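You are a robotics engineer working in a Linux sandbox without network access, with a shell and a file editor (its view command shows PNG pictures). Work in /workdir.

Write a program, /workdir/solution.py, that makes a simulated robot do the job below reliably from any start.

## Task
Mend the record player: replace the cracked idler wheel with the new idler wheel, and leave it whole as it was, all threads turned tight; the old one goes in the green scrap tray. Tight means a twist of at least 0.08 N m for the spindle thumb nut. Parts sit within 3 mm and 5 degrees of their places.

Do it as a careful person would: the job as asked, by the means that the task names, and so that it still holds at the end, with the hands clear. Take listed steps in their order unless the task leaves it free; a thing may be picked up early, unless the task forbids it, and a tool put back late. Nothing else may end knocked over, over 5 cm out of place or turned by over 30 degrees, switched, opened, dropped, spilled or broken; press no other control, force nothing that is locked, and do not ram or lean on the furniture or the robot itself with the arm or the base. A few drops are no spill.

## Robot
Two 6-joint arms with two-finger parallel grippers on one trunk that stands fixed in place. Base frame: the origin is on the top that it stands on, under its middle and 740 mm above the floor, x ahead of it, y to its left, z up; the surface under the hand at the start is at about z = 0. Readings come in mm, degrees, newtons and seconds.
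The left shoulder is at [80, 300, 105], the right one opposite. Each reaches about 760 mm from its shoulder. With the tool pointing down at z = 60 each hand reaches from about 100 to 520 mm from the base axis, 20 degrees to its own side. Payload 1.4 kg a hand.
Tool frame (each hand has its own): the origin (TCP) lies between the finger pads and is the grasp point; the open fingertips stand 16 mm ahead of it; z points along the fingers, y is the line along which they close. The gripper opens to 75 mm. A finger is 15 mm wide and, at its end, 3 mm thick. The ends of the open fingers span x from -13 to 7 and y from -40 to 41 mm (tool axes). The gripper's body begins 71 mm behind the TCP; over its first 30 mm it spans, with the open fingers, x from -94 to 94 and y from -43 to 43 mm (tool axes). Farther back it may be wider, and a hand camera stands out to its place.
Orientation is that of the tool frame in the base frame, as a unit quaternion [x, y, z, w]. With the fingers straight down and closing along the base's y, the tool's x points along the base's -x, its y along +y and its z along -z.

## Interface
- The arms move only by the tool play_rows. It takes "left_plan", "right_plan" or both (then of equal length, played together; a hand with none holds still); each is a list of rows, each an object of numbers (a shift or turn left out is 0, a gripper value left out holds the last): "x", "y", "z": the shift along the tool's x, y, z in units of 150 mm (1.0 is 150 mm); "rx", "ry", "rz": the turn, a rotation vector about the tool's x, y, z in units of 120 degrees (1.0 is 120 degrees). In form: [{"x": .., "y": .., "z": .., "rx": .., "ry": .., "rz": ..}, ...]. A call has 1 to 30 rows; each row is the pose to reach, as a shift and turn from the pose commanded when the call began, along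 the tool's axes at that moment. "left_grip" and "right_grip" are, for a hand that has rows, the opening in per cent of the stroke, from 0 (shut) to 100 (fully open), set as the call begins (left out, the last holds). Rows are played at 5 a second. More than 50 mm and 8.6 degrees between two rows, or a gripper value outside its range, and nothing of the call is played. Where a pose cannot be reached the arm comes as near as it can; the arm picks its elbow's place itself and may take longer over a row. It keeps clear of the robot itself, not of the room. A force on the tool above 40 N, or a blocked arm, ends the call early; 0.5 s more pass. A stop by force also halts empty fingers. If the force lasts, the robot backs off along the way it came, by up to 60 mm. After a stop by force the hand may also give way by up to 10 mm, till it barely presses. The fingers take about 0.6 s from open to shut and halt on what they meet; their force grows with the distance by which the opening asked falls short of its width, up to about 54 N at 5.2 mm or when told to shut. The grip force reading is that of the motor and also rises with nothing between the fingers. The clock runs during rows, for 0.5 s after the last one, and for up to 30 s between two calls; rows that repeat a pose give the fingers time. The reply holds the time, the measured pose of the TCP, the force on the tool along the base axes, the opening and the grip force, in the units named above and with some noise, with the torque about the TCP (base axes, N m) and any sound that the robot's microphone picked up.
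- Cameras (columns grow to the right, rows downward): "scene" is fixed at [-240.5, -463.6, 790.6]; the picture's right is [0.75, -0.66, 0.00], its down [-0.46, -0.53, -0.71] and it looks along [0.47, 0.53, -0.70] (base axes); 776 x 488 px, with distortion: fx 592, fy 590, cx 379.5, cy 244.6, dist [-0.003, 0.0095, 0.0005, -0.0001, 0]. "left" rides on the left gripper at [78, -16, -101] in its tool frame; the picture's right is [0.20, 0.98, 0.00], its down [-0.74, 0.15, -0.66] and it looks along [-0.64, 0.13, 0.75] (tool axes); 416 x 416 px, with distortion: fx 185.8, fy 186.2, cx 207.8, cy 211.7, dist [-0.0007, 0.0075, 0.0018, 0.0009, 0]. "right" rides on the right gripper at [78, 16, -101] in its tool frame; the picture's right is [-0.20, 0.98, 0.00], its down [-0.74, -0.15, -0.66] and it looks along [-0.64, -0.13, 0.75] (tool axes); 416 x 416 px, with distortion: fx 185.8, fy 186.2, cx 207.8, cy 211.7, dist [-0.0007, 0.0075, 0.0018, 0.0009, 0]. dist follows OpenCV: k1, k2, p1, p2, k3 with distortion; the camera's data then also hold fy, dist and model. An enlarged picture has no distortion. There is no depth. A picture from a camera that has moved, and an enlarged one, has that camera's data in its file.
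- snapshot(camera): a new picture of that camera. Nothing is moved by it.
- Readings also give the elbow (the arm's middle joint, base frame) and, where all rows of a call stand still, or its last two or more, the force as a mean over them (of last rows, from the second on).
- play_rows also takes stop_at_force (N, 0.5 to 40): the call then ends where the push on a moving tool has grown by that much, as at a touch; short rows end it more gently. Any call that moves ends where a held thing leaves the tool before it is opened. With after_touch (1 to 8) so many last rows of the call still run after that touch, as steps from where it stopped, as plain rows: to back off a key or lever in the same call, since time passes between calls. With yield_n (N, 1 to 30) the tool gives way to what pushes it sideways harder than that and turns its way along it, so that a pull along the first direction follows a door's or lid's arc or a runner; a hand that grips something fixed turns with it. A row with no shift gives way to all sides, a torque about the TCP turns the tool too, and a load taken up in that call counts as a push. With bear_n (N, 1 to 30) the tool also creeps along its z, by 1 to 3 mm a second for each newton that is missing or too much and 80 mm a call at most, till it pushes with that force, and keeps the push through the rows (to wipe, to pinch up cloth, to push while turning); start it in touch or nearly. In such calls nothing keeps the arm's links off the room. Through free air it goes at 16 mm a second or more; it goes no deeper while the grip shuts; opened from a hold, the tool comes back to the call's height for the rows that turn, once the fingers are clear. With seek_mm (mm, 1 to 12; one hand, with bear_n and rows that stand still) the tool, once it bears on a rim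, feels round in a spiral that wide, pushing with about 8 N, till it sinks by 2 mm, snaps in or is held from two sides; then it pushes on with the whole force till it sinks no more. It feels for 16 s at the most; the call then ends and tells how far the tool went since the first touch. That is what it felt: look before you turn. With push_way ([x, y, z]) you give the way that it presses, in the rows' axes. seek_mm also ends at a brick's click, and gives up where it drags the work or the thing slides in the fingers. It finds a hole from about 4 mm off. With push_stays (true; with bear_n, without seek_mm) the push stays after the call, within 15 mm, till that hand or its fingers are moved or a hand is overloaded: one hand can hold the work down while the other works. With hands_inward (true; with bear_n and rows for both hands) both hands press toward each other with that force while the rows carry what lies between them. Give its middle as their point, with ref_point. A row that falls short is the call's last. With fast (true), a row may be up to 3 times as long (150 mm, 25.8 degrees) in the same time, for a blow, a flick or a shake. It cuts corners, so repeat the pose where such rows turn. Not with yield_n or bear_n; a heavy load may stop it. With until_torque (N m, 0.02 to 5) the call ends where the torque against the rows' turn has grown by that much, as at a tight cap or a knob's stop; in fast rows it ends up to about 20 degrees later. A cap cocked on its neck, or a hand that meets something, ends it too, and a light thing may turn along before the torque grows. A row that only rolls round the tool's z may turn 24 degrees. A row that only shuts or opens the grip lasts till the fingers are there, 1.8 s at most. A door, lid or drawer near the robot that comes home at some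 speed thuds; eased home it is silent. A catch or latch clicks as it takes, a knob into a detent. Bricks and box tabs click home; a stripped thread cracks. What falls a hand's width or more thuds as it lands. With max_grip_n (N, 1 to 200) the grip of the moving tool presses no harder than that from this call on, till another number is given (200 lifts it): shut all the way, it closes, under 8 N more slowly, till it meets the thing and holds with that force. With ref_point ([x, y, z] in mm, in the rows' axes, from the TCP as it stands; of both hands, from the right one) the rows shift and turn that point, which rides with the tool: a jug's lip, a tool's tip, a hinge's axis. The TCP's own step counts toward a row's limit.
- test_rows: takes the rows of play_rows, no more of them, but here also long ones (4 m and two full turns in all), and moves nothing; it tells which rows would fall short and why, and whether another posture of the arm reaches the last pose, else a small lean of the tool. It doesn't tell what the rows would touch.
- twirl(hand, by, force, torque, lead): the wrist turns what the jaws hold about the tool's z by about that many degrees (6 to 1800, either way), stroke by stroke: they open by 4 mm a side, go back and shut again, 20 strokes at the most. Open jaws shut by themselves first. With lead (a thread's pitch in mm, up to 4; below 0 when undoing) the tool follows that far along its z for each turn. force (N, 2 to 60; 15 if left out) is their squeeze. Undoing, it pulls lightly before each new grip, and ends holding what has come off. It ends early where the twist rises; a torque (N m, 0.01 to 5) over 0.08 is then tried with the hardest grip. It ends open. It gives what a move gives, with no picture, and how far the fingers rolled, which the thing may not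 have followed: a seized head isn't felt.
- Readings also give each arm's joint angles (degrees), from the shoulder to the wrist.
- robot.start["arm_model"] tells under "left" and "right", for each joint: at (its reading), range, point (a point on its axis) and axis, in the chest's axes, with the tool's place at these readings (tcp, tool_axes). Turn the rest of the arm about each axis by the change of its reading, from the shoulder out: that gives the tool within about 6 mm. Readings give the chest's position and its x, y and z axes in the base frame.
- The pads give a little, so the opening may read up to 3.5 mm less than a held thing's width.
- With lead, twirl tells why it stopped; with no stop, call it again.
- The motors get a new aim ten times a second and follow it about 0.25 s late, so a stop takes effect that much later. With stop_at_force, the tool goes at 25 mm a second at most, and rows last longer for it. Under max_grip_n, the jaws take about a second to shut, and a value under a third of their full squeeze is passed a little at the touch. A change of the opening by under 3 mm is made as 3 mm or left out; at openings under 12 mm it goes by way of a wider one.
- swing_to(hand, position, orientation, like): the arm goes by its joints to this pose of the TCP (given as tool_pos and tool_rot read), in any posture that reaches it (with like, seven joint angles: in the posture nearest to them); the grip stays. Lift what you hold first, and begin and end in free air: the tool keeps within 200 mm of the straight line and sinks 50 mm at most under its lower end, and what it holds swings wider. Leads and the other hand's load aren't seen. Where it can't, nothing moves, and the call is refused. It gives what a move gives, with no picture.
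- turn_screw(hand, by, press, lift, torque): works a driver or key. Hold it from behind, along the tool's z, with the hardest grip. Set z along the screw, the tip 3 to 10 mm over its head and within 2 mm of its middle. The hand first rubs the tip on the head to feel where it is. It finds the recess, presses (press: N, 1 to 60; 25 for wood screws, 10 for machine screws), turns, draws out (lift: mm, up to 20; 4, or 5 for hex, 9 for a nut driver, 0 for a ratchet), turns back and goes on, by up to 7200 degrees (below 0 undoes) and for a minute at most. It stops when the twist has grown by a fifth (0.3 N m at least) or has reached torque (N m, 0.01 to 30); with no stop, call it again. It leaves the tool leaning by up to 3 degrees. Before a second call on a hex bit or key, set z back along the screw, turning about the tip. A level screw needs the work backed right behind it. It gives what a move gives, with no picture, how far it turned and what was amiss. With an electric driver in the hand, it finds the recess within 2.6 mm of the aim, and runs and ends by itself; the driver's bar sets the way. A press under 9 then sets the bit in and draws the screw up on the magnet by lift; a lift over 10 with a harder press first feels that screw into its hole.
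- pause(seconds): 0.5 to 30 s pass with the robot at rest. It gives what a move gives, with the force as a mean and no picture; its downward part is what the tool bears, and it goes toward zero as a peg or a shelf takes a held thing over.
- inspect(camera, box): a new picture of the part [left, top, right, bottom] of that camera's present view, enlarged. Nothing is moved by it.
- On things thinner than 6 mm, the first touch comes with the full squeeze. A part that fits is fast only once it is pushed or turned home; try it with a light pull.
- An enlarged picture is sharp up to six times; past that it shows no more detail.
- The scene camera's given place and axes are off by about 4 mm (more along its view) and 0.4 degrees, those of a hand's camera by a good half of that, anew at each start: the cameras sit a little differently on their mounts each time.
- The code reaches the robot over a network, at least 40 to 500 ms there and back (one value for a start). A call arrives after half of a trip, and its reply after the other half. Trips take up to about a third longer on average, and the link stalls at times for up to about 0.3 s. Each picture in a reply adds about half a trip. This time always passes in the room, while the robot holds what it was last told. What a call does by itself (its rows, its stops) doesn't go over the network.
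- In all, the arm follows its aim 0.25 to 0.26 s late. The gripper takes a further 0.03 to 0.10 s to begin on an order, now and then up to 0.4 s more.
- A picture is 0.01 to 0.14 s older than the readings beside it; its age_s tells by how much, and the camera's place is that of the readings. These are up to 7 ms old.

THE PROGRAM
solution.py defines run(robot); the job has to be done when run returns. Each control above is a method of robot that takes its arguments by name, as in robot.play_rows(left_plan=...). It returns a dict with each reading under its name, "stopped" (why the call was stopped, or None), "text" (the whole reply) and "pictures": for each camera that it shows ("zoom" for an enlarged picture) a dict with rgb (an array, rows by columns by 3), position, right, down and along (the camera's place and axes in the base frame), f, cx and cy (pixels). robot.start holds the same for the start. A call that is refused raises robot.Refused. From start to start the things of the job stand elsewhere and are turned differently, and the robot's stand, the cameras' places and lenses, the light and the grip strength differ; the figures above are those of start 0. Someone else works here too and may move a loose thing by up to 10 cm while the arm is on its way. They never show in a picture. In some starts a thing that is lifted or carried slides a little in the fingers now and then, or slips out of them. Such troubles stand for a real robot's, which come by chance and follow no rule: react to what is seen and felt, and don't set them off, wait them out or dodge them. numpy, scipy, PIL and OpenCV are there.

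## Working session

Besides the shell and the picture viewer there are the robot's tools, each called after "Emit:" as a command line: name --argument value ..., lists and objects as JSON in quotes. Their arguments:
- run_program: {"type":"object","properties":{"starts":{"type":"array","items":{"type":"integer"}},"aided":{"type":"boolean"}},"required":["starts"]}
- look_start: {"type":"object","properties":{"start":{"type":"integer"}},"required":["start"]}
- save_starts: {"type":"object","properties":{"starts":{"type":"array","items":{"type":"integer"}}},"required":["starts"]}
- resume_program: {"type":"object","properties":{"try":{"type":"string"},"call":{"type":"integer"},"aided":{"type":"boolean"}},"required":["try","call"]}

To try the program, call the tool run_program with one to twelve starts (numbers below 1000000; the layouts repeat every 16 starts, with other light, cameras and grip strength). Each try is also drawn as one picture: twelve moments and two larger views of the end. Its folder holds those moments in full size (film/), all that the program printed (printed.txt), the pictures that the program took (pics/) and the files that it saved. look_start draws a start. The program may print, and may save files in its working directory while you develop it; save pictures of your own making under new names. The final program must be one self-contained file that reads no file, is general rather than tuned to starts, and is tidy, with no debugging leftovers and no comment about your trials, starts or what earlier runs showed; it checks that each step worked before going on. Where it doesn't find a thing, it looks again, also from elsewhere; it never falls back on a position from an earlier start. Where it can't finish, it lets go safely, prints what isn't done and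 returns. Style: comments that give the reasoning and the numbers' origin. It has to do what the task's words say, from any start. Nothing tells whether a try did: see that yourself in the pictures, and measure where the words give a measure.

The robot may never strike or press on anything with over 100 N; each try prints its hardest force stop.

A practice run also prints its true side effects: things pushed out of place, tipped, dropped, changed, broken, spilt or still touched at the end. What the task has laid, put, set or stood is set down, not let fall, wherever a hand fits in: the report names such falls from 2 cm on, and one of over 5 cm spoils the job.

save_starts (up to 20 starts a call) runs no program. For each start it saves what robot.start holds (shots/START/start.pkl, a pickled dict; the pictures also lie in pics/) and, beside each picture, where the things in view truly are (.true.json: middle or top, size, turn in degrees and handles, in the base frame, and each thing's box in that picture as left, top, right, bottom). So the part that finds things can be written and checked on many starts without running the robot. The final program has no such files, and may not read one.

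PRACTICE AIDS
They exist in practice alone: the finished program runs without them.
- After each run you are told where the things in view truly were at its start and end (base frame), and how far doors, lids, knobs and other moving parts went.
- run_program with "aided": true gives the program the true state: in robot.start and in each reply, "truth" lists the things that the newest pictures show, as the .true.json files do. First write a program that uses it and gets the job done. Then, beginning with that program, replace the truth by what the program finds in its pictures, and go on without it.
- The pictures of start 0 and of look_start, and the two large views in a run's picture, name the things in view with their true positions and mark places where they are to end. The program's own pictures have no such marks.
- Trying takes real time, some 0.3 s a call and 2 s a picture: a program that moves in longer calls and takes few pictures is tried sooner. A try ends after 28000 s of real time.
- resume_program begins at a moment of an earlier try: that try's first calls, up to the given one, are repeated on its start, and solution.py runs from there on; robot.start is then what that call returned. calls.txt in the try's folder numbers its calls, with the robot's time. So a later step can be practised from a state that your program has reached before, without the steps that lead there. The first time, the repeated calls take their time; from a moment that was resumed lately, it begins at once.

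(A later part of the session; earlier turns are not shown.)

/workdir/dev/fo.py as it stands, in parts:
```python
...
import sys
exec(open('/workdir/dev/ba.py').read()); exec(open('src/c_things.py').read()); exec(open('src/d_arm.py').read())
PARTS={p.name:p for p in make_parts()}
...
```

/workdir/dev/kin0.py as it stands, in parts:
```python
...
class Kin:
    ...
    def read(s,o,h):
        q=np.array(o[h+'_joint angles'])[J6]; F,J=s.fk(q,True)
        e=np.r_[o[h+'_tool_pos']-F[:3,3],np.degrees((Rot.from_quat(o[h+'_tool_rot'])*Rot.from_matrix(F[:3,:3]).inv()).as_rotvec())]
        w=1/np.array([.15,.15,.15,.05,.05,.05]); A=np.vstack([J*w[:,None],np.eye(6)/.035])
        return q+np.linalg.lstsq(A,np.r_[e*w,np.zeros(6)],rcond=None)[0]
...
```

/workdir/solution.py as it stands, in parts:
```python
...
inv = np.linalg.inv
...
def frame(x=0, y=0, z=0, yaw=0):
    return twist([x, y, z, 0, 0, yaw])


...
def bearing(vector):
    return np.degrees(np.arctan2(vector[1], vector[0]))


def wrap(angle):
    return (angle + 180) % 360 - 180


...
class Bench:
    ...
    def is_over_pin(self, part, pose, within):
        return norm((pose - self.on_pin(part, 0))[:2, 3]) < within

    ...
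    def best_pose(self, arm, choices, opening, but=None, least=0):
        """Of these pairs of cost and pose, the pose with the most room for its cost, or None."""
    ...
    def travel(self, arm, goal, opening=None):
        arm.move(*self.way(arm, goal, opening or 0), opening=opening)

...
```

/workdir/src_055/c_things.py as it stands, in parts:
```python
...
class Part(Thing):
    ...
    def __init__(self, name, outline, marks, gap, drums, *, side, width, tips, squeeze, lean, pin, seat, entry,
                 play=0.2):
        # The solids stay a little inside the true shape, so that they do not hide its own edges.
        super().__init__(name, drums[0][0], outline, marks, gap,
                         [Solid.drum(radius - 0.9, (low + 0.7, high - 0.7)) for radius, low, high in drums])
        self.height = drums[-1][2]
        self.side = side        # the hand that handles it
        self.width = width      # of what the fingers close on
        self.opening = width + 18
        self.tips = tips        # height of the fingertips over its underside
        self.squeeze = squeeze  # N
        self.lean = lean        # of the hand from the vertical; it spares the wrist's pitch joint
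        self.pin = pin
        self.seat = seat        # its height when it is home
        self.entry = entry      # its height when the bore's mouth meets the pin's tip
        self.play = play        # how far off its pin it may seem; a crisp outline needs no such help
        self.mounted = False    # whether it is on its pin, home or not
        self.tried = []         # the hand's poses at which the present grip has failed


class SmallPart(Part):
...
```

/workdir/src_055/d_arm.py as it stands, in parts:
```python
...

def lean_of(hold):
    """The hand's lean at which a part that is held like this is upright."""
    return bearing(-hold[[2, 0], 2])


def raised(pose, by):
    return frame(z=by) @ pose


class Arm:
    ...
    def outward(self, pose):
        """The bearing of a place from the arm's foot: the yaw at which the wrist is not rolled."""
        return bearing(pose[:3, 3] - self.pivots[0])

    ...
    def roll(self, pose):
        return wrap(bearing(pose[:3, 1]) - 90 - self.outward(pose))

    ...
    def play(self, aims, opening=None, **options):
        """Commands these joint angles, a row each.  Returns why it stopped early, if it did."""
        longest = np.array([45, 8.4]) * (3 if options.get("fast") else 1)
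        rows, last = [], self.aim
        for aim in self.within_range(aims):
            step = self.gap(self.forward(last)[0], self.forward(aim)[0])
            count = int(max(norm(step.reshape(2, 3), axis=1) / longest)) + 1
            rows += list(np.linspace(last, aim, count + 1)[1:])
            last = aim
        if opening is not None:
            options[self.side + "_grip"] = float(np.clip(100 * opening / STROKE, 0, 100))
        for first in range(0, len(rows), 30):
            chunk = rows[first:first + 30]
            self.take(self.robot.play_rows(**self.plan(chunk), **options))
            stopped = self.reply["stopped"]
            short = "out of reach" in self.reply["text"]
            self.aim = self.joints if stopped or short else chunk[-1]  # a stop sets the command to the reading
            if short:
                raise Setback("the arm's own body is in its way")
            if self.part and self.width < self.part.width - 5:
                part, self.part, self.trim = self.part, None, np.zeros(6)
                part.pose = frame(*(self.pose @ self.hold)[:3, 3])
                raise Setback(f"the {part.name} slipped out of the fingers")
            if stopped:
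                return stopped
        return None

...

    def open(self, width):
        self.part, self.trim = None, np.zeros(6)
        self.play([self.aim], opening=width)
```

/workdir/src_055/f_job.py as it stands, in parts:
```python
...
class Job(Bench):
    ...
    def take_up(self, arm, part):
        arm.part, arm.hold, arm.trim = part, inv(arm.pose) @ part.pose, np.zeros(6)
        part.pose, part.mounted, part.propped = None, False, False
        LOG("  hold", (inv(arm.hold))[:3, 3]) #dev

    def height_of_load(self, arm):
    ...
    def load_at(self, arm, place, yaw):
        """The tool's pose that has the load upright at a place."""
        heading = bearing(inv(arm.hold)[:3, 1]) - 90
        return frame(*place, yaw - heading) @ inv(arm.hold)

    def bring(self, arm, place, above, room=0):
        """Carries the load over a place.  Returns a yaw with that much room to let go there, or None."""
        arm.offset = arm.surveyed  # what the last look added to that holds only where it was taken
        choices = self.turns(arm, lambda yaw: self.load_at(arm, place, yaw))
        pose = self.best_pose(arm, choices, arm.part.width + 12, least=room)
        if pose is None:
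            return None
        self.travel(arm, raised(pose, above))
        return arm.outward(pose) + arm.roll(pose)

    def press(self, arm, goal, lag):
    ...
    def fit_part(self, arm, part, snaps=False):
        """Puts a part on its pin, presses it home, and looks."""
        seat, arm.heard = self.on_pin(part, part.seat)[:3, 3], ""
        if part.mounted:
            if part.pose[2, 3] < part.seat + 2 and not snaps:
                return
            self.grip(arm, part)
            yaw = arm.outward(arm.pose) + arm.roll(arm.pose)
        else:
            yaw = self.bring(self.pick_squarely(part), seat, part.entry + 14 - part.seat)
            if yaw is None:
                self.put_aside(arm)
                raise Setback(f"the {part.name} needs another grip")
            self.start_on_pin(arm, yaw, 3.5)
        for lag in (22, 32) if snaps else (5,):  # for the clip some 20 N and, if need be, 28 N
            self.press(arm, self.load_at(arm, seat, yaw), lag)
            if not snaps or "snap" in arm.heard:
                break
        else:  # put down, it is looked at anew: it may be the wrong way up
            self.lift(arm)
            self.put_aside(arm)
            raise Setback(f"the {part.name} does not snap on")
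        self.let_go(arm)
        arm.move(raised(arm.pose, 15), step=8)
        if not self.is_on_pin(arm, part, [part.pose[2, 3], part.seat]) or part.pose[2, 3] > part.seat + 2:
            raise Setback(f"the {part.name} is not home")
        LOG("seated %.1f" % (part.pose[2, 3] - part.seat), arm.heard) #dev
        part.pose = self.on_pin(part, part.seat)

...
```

```bash
cd /workdir; sed -n 800,1204p solution_055.py
```

```text
    def player_outline(self, eye):
        edges = deck_outline(eye)
        for part in (self.platter, self.old_wheel, self.new_wheel):
            if part.mounted:
                place = np.array([*part.pin, part.seat])
                edges += [move_edges(frame(*place), arcs) for arcs in part.outline(eye - place)]
        return edges

    def on_pin(self, part, height, yaw=0):
        return self.player.pose @ frame(*part.pin, height, yaw - bearing(self.player.pose[:3, 0]))

    def is_over_pin(self, part, pose, within):
        return norm((pose - self.on_pin(part, 0))[:2, 3]) < within

    def is_in_tray(self, part):
        x, y, z = apply(inv(self.tray.pose), part.pose[:3, 3])
        return abs(x) < TRAY_HALF[0] - 10 and abs(y) < TRAY_HALF[1] - 10 and z < TRAY_TOP

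    def place_player(self, pose):
        """What is on the player goes along with it."""
        for part in self.parts:
            if part.pose is not None and part.pose[2, 3] > DECK_Z - 10:
                part.pose = pose @ inv(self.player.pose) @ part.pose
        self.player.pose, self.player_seen = pose, True

    def solids(self, but=None):
        return [solid.moved(thing.pose) for thing in (self.player, self.tray, *self.parts)
                if thing.pose is not None and thing is not but for solid in thing.solids]

    def obstacles(self, but=None):
        # The leaflet stands behind the player and behind all that lies about, and leans back by over
        # 30 degrees; that room is left to it.
        foot = max([apply(self.player.pose, PLAYER_SOLIDS[0].corners)[:, 0].max() + 10] +
                   [part.pose[0, 3] + part.radius + 3 for part in self.parts if part.pose is not None])
        leaflet = Solid([(foot + x, y, z) for x, z in ((0, 0), (155, 270), (300, 0)) for y in (-320, 350)])
        return self.solids(but) + STAND_SOLIDS + [leaflet]

    def blockers(self, arm, view, but=None):
        """All that can hide an edge from a hand's camera, in that camera's frame."""
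        in_hand = hand_solids(max(arm.width, arm.part.width) if arm.part else arm.width)
        if arm.part and arm.part is not but:
            in_hand += [solid.moved(arm.hold) for solid in arm.part.solids]
        return [solid.moved(arm.mount) for solid in in_hand] + [solid.moved(view) for solid in self.solids(but)]

    def resting_places(self, thing, places):
        """These places, each at the height of the surface that is there."""
        places = places * [1, 1, 0]
        if not isinstance(thing, Part):
            return places
        if thing is self.platter and thing.mounted:
            return places + [0, 0, thing.seat]
        tops = [(self.player, DECK_X, DECK_Y, DECK_Z)]
        if self.tray.pose is not None:
            tops.append((self.tray, (-TRAY_HALF[0], TRAY_HALF[0]), (-TRAY_HALF[1], TRAY_HALF[1]), TRAY_FLOOR))
        for support, xs, ys, z in tops:
            x, y, _ = apply(inv(support.pose), places).T
            places[(x > xs[0]) & (x < xs[1]) & (y > ys[0]) & (y < ys[1]), 2] = z
        for part, radius, top in ((self.old_wheel, 20, 8), (self.new_wheel, 20, 8), (self.platter, 78, 26),
                                  (self.platter, 19, 40)):
            if part is not thing and part.pose is not None:
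                over = norm(places[:, :2] - part.pose[:2, 3], axis=1) < radius
                places[over, 2] = np.maximum(places[over, 2], part.pose[2, 3] + top)
        return places

    # ---- moving about

    @staticmethod
    def clearance(points, poses, obstacles):
        """How near to any obstacle these points come, which ride with the tool."""
        points = np.vstack([apply(pose, points) for pose in poses])
        # What lies wholly below the hand is what it works on, not something in its way.
        return min((solid.distance(points).min() for solid in obstacles
                    if solid.corners[:, 2].max() > points[:, 2].min() - 2), default=np.inf)

    @staticmethod
    def turns(arm, pose_for):
        """The poses pose_for(yaw) that the wrist can roll to, each with a small cost for that."""
        outward = arm.outward(pose_for(0))
        return [(abs(roll) / 60, pose_for(outward + roll)) for roll in range(-100, 101, 10)]

    def best_pose(self, arm, choices, opening, but=None, least=0):
        """Of these pairs of cost and pose, the pose with the most room for its cost, or None."""
        points, obstacles, ranked = hand_points(opening), self.obstacles(but), []
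        # The tray's thin walls could slip between the hand's points, so from outside it counts as a block.
        blocks = [] if self.tray.pose is None else [TRAY_BLOCK.moved(self.tray.pose)]
        for cost, pose in choices:
            beside = [block for block in blocks if block.distance(pose[:3, 3] * [1, 1, 0]) > 0]
            room = self.clearance(points, [pose, raised(pose, 25), arm.stood_off(raised(pose, 25))], obstacles + beside)
            if room > least:
                ranked.append((cost - min(room, 12), pose))  # more room than 12 mm is no gain
        for margin in (10, 3):  # for what the readings are off by, and what later looks will correct
            for _, pose in sorted(ranked, key=lambda choice: choice[0]):
                above = raised(pose, np.clip(LOOK_HEIGHT - pose[2, 3], 0, 30))
                if arm.reaches(pose) and arm.gets_through([*self.way(arm, above, opening), pose], margin):
                    return pose
        return None

    def way(self, arm, goal, opening):
        """The corners of a way to a pose, no higher than needed, so that a slip is a short fall."""
        start, end, points = arm.stood_off(arm.pose), arm.stood_off(goal), hand_points(max(arm.width, opening))
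        if arm.part:
            underside = [ring(radius, 0, np.linspace(0, 360, int(radius) + 2))
                         for radius in np.arange(arm.part.radius, 0, -5)]
            points = np.vstack([points, apply(arm.hold, np.vstack(underside))])
        # The arm stretches and folds only at bearings that pass the trunk by 15 cm.
        detour = [arm.swung(pose, 72) for pose in (start, end)
                  if abs(arm.outward(pose)) > 78 and norm((start - end)[:2, 3]) > 60]
        obstacles = self.obstacles()
        for height in np.r_[np.arange(max(start[2, 3], end[2, 3]), 170, 8), 172]:
            corners = [raised(pose, height - pose[2, 3]) for pose in (start, *detour, end)]
            level = corners[:1] + [pose for leg in zip(corners, corners[1:]) for pose in arm.between(*leg, step=12)]
            if self.clearance(points, [raised(pose, -9) for pose in level], obstacles) > 3:
                break
        return [corner for corner in (start, *corners, end)
                if min(norm(arm.gap(corner, pose)) for pose in (arm.pose, goal)) > 1] + [goal]

    def travel(self, arm, goal, opening=None):
        arm.move(*self.way(arm, goal, opening or 0), opening=opening)

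    def withdraw(self, but=None):
        for arm in self.arms.values():
            if arm is not but and norm((arm.pose - arm.home)[:3, 3]) > 40:
                self.travel(arm, arm.home)

    def look_from(self, arm, place):
        """Takes the camera over a place, or as near as is comfortable; False if the arm cannot."""
        foot, place = arm.pivots[0, :2], arm.swung(frame(*place), 76)[:2, 3]
        radius = norm(place - foot)
        place = foot + (place - foot) * np.clip(radius, 175, 410) / radius
        lean = 15 if radius > 340 else 0  # far out, the wrist cannot hold the hand upright
        height = max(LOOK_HEIGHT, SPINDLE_TOP + 12 + arm.hold[2, 3]) if arm.part else LOOK_HEIGHT
        choices = self.turns(arm, lambda yaw: frame(*place, height) @ hand_frame(yaw, lean))
        if radius < 105:  # the camera sees far to its sides, but hardly back toward the foot
            choices = [(cost, pose) for cost, pose in choices if abs(arm.roll(pose)) > 55]
        pose = self.best_pose(arm, choices, STROKE)
        if pose is not None:
            self.travel(arm, pose, None if arm.part else STROKE)
        return pose is not None

    # ---- seeing

    def fit_player(self, arm, picture, guess, rough):
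        """Refines the player's pose in the camera's frame.  Returns it, and how well it fits."""
        blockers = self.blockers(arm, guess @ inv(self.player.pose))
        spread = (15, 15, 15, 4, 4, 4) if rough else (3, 3, 3, 0.7, 0.7, 0.7)
        # A wide search can catch on the wrong one of parallel edges, so a narrow one competes.
        fits = [fit(picture, guess, self.player.outline, blockers, spread, reaches)
                for reaches in ((16, 12, 8, 5, 3, 3), (8, 5, 3, 3), (4, 3, 2.5))]
        seen, share = max(fits, key=lambda found: found[1])
        # The platter fits at any yaw, so the deck has to bear the pose out by itself.
        blockers = self.blockers(arm, seen @ inv(self.player.pose))
        deck = fit(picture, seen, deck_outline, blockers, (0.3,) * 3 + (0.1,) * 3, (5,))[1]
        # The leaflet shows the player too, but upright and on the bench there is only the real one.
        pose = inv(arm.view) @ seen
        return seen, min(share, deck) if slope(pose) < 12 and abs(pose[2, 3]) < 35 else 0

    def player_guesses(self, arm, picture):
        """Poses in the camera's frame at which the player may be."""
        below, yaws = arm.pose[:3, 3] * [1, 1, 0], self.attitudes_of(self.player)
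        if not self.platter.mounted:
            yield arm.view @ self.player.pose
            yield from (arm.view @ pose for pose, _ in scan(picture, arm.view, self.player, grid(below, 140, 4), yaws))
            return
        # The round platter is found whatever the yaw, and with it the arm's errors; that leaves only the yaw.
        in_hand = [solid.moved(arm.mount) for solid in hand_solids(arm.width)]
        for hub, _ in scan(picture, arm.view, self.platter, grid(below + [0, 0, self.platter.seat], 160, 4), FLAT):
            seen, share = fit(picture, arm.view @ hub, platter_outline, in_hand, (15, 15, 15, 4, 4, 0.01),
                              (20, 16, 12, 8, 5, 3, 3))
            view = seen @ frame(z=-self.platter.seat)
            if share > 0.5:  # the nut hides a part of the hub
                yield from (view @ pose for pose, _ in scan(picture, view, self.player, np.zeros((1, 3)), yaws))

    def find_player(self, arm):
        """Returns the tool's true pose in the player's frame, from wherever that was found."""
        for place in self.lookouts(self.platter if self.platter.mounted else self.player, arm):
            if self.look_from(arm, place):
                picture = arm.picture()
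                seen, share = max((self.fit_player(arm, picture, guess, rough=True)
                                   for guess in self.player_guesses(arm, picture)),
                                  key=lambda found: found[1], default=(None, 0))
                if share > GOOD_FIT:
                    self.player_missed = False
                    return inv(seen) @ arm.mount
        raise Trouble("the record player is not to be found")

    def survey(self):
        """Finds the player and, from three looks with each hand, tells its place from the arms' errors."""
        looks = []
        self.withdraw()

        def misfit(unknown):
            offsets = dict(zip(self.arms.values(), unknown[3:].reshape(2, 6)))
            gaps = [arm.gap(arm.forward(joints + offsets[arm])[0], frame(*unknown[:2], 0, unknown[2]) @ tool)
                    for arm, joints, tool in looks]
            # A look is good to 1 mm and 0.4 degrees; the joints are off by some 2 degrees.
            return np.r_[np.ravel(gaps / np.array([1] * 3 + [0.4] * 3)), unknown[3:] / 2]

        for side, rolls, lean in (("left", (70, -70), 0), ("right", (-55, 45), 15)):
            arm = self.arms[side]
            for roll in (None, *rolls):
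                if roll is None:
                    tool = self.find_player(arm)
                    over = frame(*arm.pose[:2, 3], LOOK_HEIGHT)
                else:
                    self.travel(arm, over @ hand_frame(arm.outward(over) + roll, lean))
                    seen, share = self.fit_player(arm, arm.picture(), arm.view @ self.player.pose, rough=True)
                    if share <= FREE_FIT:
                        continue
                    tool = inv(seen) @ arm.mount
                looks.append((arm, arm.joints, tool))
                rough = arm.pose @ inv(tool)
                solved = least_squares(misfit, np.r_[rough[:2, 3], bearing(rough[:3, 0]), np.zeros(12)])
                self.place_player(frame(*solved.x[:2], 0, solved.x[2]))
                arm.is_really_at(self.player.pose @ tool)
            self.travel(arm, arm.home)
        if np.abs(solved.fun).max() > 6:
            raise Setback("the record player moved between the looks")
        for arm, offset in zip(self.arms.values(), solved.x[3:].reshape(2, 6)):
            arm.offset = arm.surveyed = offset

    def regain_player(self, arm):
        """Looks for the player anew."""
        tool = self.find_player(arm)
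        pose = arm.pose @ inv(tool)
        moved = untwist(inv(self.player.pose) @ pose)
        # Up to 6 mm and 2 degrees may be the arm's own error; beyond that the player was moved.
        if norm(moved[:2]) > 6 or abs(moved[5]) > 2:
            self.place_player(frame(*pose[:2, 3], 0, bearing(pose[:3, 0])))
        arm.is_really_at(self.player.pose @ tool)

    def look(self, arm):
        """Corrects the arm's pose by the player."""
        picture = arm.picture()
        for rough in (False, True):
            seen, share = self.fit_player(arm, picture, arm.view @ self.player.pose, rough)
            if share > (FREE_FIT if rough else GOOD_FIT):
                return arm.is_really_at(self.player.pose @ inv(seen) @ arm.mount)
        self.player_missed = True
        raise Setback("the record player is not where it was")

    def fit_thing(self, arm, thing, guess, spread, search, turns=FLAT):
        """Fits a thing in an enlarged picture, within `search` mm of a guess.  Its pose, and how well it fits."""
        picture = arm.picture(apply(guess, (0, 0, 5)), thing.radius + search + 4)
        pixel_mm = apply(arm.view, guess[:3, 3])[2] / picture.focal[0]
        blockers = self.blockers(arm, arm.view, but=thing)
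        places = grid(guess[:3, 3], search, max(1, thing.gap / 4))
        starts = [guess] + [pose for pose, _ in scan(picture, arm.view, thing, places, [attitude(guess)])[:1]]
        reaches = np.maximum(np.array([3, 2, 1.3, 1, 1]) * max(1, thing.radius / 25) / pixel_mm, 3)
        # An outline is true to 0.1 mm however large the picture, so enlarging must not outweigh the guess.
        spread = np.multiply(spread, pixel_mm / 0.4)
        seen, share = max((fit(picture, arm.view @ start @ turn, thing.outline, blockers, spread, reaches)
                           for start in starts for turn in turns), key=lambda found: found[1])
        pose = inv(arm.view) @ seen
        return pose, share

    def measure(self, arm, thing, guess, spread, search):
        pose, share = self.fit_thing(arm, thing, guess, spread, search)
        return pose if share > GOOD_FIT else None

    def locate(self, arm, thing, search=12):
        """Measures a resting thing anew.  False if it is not there."""
        on_player = thing.pose[2, 3] > DECK_Z - 10 and not thing.propped
        if on_player:
            self.look(arm)
        spread = (10, 10, 0.2, 0.1, 0.1, 0.01) if on_player else thing.freedom
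        pose = self.measure(arm, thing, thing.pose, spread, search)
        if pose is not None:
            # Where it lies flat at a known height, what the picture adds to that is the arm's error.
            thing.pose = pose if thing.propped else frame(*pose[:2, 3], thing.pose[2, 3], bearing(pose[:3, 0]))
            arm.is_really_at(thing.pose @ inv(pose) @ arm.pose)
        return pose is not None

    def is_on_pin(self, arm, part, heights):
        """Looks for a part on its pin, near each of these heights, and measures how high it sits."""
        self.look(arm)
        for height in heights:
            pose = self.measure(arm, part, self.on_pin(part, height), (part.play, part.play, 5, 0.3, 0.3, 0.01), 1)
            if pose is not None and self.is_over_pin(part, pose, 3) and part.seat - 2 < pose[2, 3] < part.entry:
                part.pose, part.mounted, part.propped = self.on_pin(part, pose[2, 3]), True, False
                return True
        return False

    def find_spindle(self, arm):
        """A look goes mostly by the platter, which has a millimetre of play; the tip itself is exact."""
        self.look(arm)
        pose = self.measure(arm, self.spindle, self.player.pose @ frame(*SPINDLE, SPINDLE_TOP), (3, 3) + (0.01,) * 4, 2)
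        if pose is not None:
            self.nut.pin = apply(inv(self.player.pose), pose[:3, 3])[:2]

    def check_hold(self, arm):
        """Measures how the part now lies in the fingers, where it may have slid."""
        part = arm.part
        pose = self.measure(arm, part, arm.pose @ arm.hold, (1, 1, 1, 1, 1, 0.01), 8)
        if pose is not None:
            arm.hold = inv(arm.pose) @ pose
        return pose is not None

    def scene_guesses(self, thing, arm):
        """Where the fixed camera sees something like it."""
        lens = Picture(self.robot.start["pictures"]["scene"])
        places = grid((220, 0, 0), 400, max(2.5, thing.gap / 2))
        places = arm.nearby(places[(places[:, 0] > -40) & (places[:, 0] < 460)])
        pixels = lens.pixels(apply(inv(lens.pose), places))
        box = np.r_[pixels.min(0).clip(0), np.minimum(pixels.max(0), lens.size)]
        picture = Picture(self.robot.inspect(camera="scene", box=box.tolist())["pictures"]["zoom"])
        found = scan(picture, inv(picture.pose), thing, self.resting_places(thing, places), self.attitudes_of(thing))
        return [pose[:3, 3] for pose, score in found if score > 0.6]

    def attitudes_of(self, thing):
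        if thing is self.tray:
            return [frame(yaw=yaw) for yaw in range(0, 180, 15)]
        if thing is self.player:
            yaws = bearing(thing.pose[:3, 0]) + np.arange(-36, 37, 3) if self.player_seen else range(0, 360, 2)
            return [frame(yaw=yaw) for yaw in yaws]
        return FLAT

    def lookouts(self, thing, arm):
        """Places to look from: where it last was, where the fixed camera has it, then all about."""
        if thing.pose is not None and self.player_seen:
            yield thing.pose[:3, 3]
        yield from self.scene_guesses(thing, arm)
        yield from (np.array([x, y, 0]) for x, y in TOURS[arm.side])

    def sightings(self, arm, thing, place):
        """Poses round a place at which the hand's camera sees something like it."""
        picture, eye = arm.picture(), inv(arm.view)[:3, 3]
        places = self.resting_places(thing, arm.nearby(grid(place, 160, max(1.5, thing.gap / 2))))
        found = scan(picture, arm.view, thing, places, self.attitudes_of(thing))
        yield from (pose for pose, score in found if score > 0.45)
        # A wide part that fell may be propped up on something, at any height along the line of sight.
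        for flat, _ in found if thing in (self.platter, self.old_wheel, self.new_wheel) else ():
            places = np.vstack([grid(eye + share * (flat[:3, 3] - eye), thing.radius / 2, thing.gap / 2)
                                for share in (0.7, 0.8, 0.9, 1, 1.1)])
            aslant = scan(picture, arm.view, thing, places, ASLANT)
            yield from (pose for pose, score in aslant[:1] if score > 0.6)

    def fit_any_way_up(self, arm, part, guess):
        """Lays a small part the way that fits best.  Its pose, and how well it fits."""
        def laid(tilt, turns, freedom):
            part.lay(tilt)
            part.outline = part.outline_as_laid
            return self.fit_thing(arm, part, guess, part.freedom[:3] + freedom, 6, turns)

        (upright, share), (overturned, other) = (laid(tilt, FLAT, (1, 1, 0.01)) for tilt in (0, 180))
        share = max(share, other)
        if share < 1 - SLANT_GAIN:
            middle = frame(z=part.height / 2)
            slants = FLAT + [middle @ twist([0, 0, 0, *turn]) @ inv(middle) for turn in ring(22, 0, range(0, 360, 60))]
            poses, shares = zip(*(laid(tilt, slants, (15, 15, 0.01)) for tilt in (0, 180)))
            if max(shares) - SLANT_GAIN > share:
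                (upright, overturned), share = poses, max(shares) - SLANT_GAIN
        # On its side its two ends look much alike, so what is known of that counts first.
        yaws = [frame(yaw=yaw) for yaw in range(0, 360, 30)]
        on_its_side, other = laid(90, [yaw for yaw in yaws if yaw[:3, 0] @ part.top_way >= 0], (1, 1, 20))
        if other > share:
            return on_its_side, other
        part.lay(180 if share > GOOD_FIT and not self.shows_its_top(arm, part, upright) else 0)
        return overturned if part.tilt else upright, share

    def shows_its_top(self, arm, part, pose):
        """The top is a plain round face.  The clip's underside is wider, and the nut's is rippled."""
        picture, (_, top, height, bore) = arm.picture(apply(pose, (0, 0, 5)), part.radius + 10), part.rims
        seen, share = fit(picture, arm.view @ pose, lambda eye: [arc(top, height, ANY, 72), arc(bore, height, ANY, 24)],
                          self.blockers(arm, arm.view, but=part), (1, 1, 3, 0.5, 0.5, 0.01), (4, 3, 2))
        # The ripples are 18 degrees apart and change the shade by 5 % or more; the grain makes under 2 %.
        samples = picture.pixels(apply(seen, ring(0.92 * top, height, range(0, 360, 9))))
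        shade = np.log(picture.colours(samples[None])[0] @ LIGHT + 6)
        return share > 0.5 and np.abs(np.diff(shade, 2)).mean() / 2 < 0.03

    def can_be_at(self, arm, thing, pose):
        if thing is self.tray:  # its floor's edge looks like a rim that is farther off
            return abs(pose[2, 3]) < 12
        # The spindle's brass boss looks much like the clip, but that place is taken; and an outline
        # that is mostly hidden fits anything.
        return not any(solid.hides(apply(pose, [(0, 0, 5)]), inv(arm.view)[:3, 3]) for solid in self.solids(but=thing))

    def spot(self, arm, thing, place):
        """The pose round a place that fits best in a close look, or None."""
        best, least, tilt = None, GOOD_FIT, 0
        for guess in self.sightings(arm, thing, place):
            if thing.may_have_tumbled:
                pose, share = self.fit_any_way_up(arm, thing, guess)
            else:
                spread = (10, 10, 10, 8, 8, 0.01) if slope(guess) > 1 else thing.freedom
                pose, share = self.fit_thing(arm, thing, guess, spread, 6)
            if share > least and self.can_be_at(arm, thing, pose):
                best, least, tilt = pose, share, thing.tilt
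            if least > FREE_FIT:
                break
        if thing.may_have_tumbled:
            thing.lay(tilt)
        return best

    def find(self, arm, thing):
        """Searches for a loose thing until a close look confirms it."""
        for place in self.lookouts(thing, arm):
            pose = self.spot(arm, thing, place) if self.look_from(arm, place) else None
            if pose is not None:
                flat = frame(*self.resting_places(thing, pose[None, :3, 3])[0], bearing(pose[:3, 0]))
                # The arm's errors stay under 3 degrees and 8 mm.
                thing.propped = thing is not self.tray and (slope(pose) > 3 or abs(pose - flat)[2, 3] > 8)
                thing.pose = pose if thing.propped else flat
                return
        raise Trouble(f"the {thing.name} is not to be found")
```

```bash
cd /workdir; python3 - <<'E'
def sub(p, old, new):
    s=open(p).read(); assert s.count(old)==1,(p,old,s.count(old)); open(p,'w').write(s.replace(old,new))
sub('src/c_things.py', '''        self.tried = []         # the hand's poses at which the present grip has failed
''','''        self.tried = []         # the hand's poses at which the present grip has failed
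        self.turned = 0         # the hand's yaws on letting it go, less those on taking it
''')
sub('src/d_arm.py', '''def lean_of(hold):''','''def yaw_of(hand):
    return bearing(hand[:3, 1]) - 90


def lean_of(hold):''')
sub('src/d_arm.py', "return wrap(bearing(pose[:3, 1]) - 90 - self.outward(pose))", "return wrap(yaw_of(pose) - self.outward(pose))")
sub('src/d_arm.py', '''                part, self.part, self.trim = self.part, None, np.zeros(6)
''','''                part = self.unload()
''')
sub('src/d_arm.py', '''    def open(self, width):
        self.part, self.trim = None, np.zeros(6)
''','''    def unload(self):
        """Notes that the hand is rid of its part, and returns that."""
        part, self.part, self.trim = self.part, None, np.zeros(6)
        if part:
            part.turned += yaw_of(self.pose)
        return part

    def open(self, width):
        self.unload()
''')
sub('src/f_job.py', '''        part.pose, part.mounted, part.propped = None, False, False
''','''        part.pose, part.mounted, part.propped = None, False, False
        part.turned -= yaw_of(arm.pose)
''')
sub('src/f_job.py', '''        heading = bearing(inv(arm.hold)[:3, 1]) - 90
        return frame(*place, yaw - heading) @ inv(arm.hold)
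''','''        return frame(*place, yaw - yaw_of(inv(arm.hold))) @ inv(arm.hold)
''')
sub('src/f_job.py', '''        pose = self.best_pose(arm, choices, arm.part.width + 12, least=room)
        if pose is None:
            return None
        self.travel(arm, raised(pose, above))
        return arm.outward(pose) + arm.roll(pose)
''','''        if arm.part is self.platter and self.is_over_pin(arm.part, frame(*place), 1):
            # It goes back turned as it was, unless that needs more roll than leaves the hand's lean its use.
            as_it_was = self.load_at(arm, place, -arm.part.turned)
            choices += [(-5, as_it_was)] * bool(abs(arm.roll(as_it_was)) < 45)
        pose = self.best_pose(arm, choices, arm.part.width + 12, least=room)
        if pose is None:
            return None
        self.travel(arm, raised(pose, above))
        return yaw_of(pose)
''')
sub('src/f_job.py', "            yaw = arm.outward(arm.pose) + arm.roll(arm.pose)\n", "            yaw = yaw_of(arm.pose)\n")
sub('src/f_job.py', '''            # It goes back turned as it was, unless that needs more roll than leaves the hand's lean its use.
            as_it_was = self.load_at(arm, place, -arm.part.turned)
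            choices += [(-5, as_it_was)] * bool(abs(arm.roll(as_it_was)) < 45)
''','''            as_it_was = self.load_at(arm, place, -arm.part.turned)
            if abs(arm.roll(as_it_was)) < 45:  # rolled farther, the hand's lean no longer spares the wrist
                choices.append((-5, as_it_was))
''')
E
grep -n "arm.part = \|arm.part, \|, arm.part =\|self.part = \|self.part, " src/*.py; sh dev/mk.sh final; awk 'length>120 {print FILENAME": "FNR": "$0}' solution.py; grep -n 'LOG\|CHECKPOINT\|#dev' solution.py; diff solution_055.py solution.py
```

```text
src/d_arm.py:88:        self.part = self.hold = None  # what it holds, and that part's pose in the tool's frame
src/d_arm.py:319:        part, self.part, self.trim = self.part, None, np.zeros(6)
src/f_job.py:76:        arm.part, arm.hold, arm.trim = part, inv(arm.pose) @ part.pose, np.zeros(6)
src/f_job.py:117:        part, start, height = arm.part, arm.pose, self.height_of_load(arm)
src/f_job.py:136:        if arm.part is self.platter and self.is_over_pin(arm.part, frame(*place), 1):
src/f_job.py:323:        nut.pose, nut.mounted, arm.part = self.on_pin(nut, self.height_of_load(arm)), True, None
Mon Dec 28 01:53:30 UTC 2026
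404a405
>         self.turned = 0         # the hand's yaws on letting it go, less those on taking it
506a508,511
> def yaw_of(hand):
>     return bearing(hand[:3, 1]) - 90
> 
> 
601c606
<         return wrap(bearing(pose[:3, 1]) - 90 - self.outward(pose))
---
>         return wrap(yaw_of(pose) - self.outward(pose))
698c703
<                 part, self.part, self.trim = self.part, None, np.zeros(6)
---
>                 part = self.unload()
760a766,772
>     def unload(self):
>         """Notes that the hand is rid of its part, and returns that."""
>         part, self.part, self.trim = self.part, None, np.zeros(6)
>         if part:
>             part.turned += yaw_of(self.pose)
>         return part
> 
762c774
<         self.part, self.trim = None, np.zeros(6)
---
>         self.unload()
1281a1294
>         part.turned -= yaw_of(arm.pose)
1330,1331c1343
<         heading = bearing(inv(arm.hold)[:3, 1]) - 90
<         return frame(*place, yaw - heading) @ inv(arm.hold)
---
>         return frame(*place, yaw - yaw_of(inv(arm.hold))) @ inv(arm.hold)
1336a1349,1352
>         if arm.part is self.platter and self.is_over_pin(arm.part, frame(*place), 1):
>             as_it_was = self.load_at(arm, place, -arm.part.turned)
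>             if abs(arm.roll(as_it_was)) < 45:  # rolled farther, the hand's lean no longer spares the wrist
>                 choices.append((-5, as_it_was))
1341c1357
<         return arm.outward(pose) + arm.roll(pose)
---
>         return yaw_of(pose)
1437c1453
<             yaw = arm.outward(arm.pose) + arm.roll(arm.pose)
---
>             yaw = yaw_of(arm.pose)
```

```bash
cd /workdir; python3 - <<'E'
p='src/f_job.py'; s=open(p).read()
old='''            as_it_was = self.load_at(arm, place, -arm.part.turned)
'''
new='''            as_it_was = self.load_at(arm, place, -arm.part.turned)  # no mark on it shows how it was turned
'''
assert s.count(old)==1; open(p,'w').write(s.replace(old,new))
E
sh dev/mk.sh final; awk 'length>120 {print FILENAME": "FNR": "$0}' solution.py; grep -n 'LOG\|CHECKPOINT\|#dev' solution.py; python3 -m pyflakes solution.py 2>&1 | head
```

```text
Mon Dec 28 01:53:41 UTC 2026
python3.13: No module named pyflakes
```

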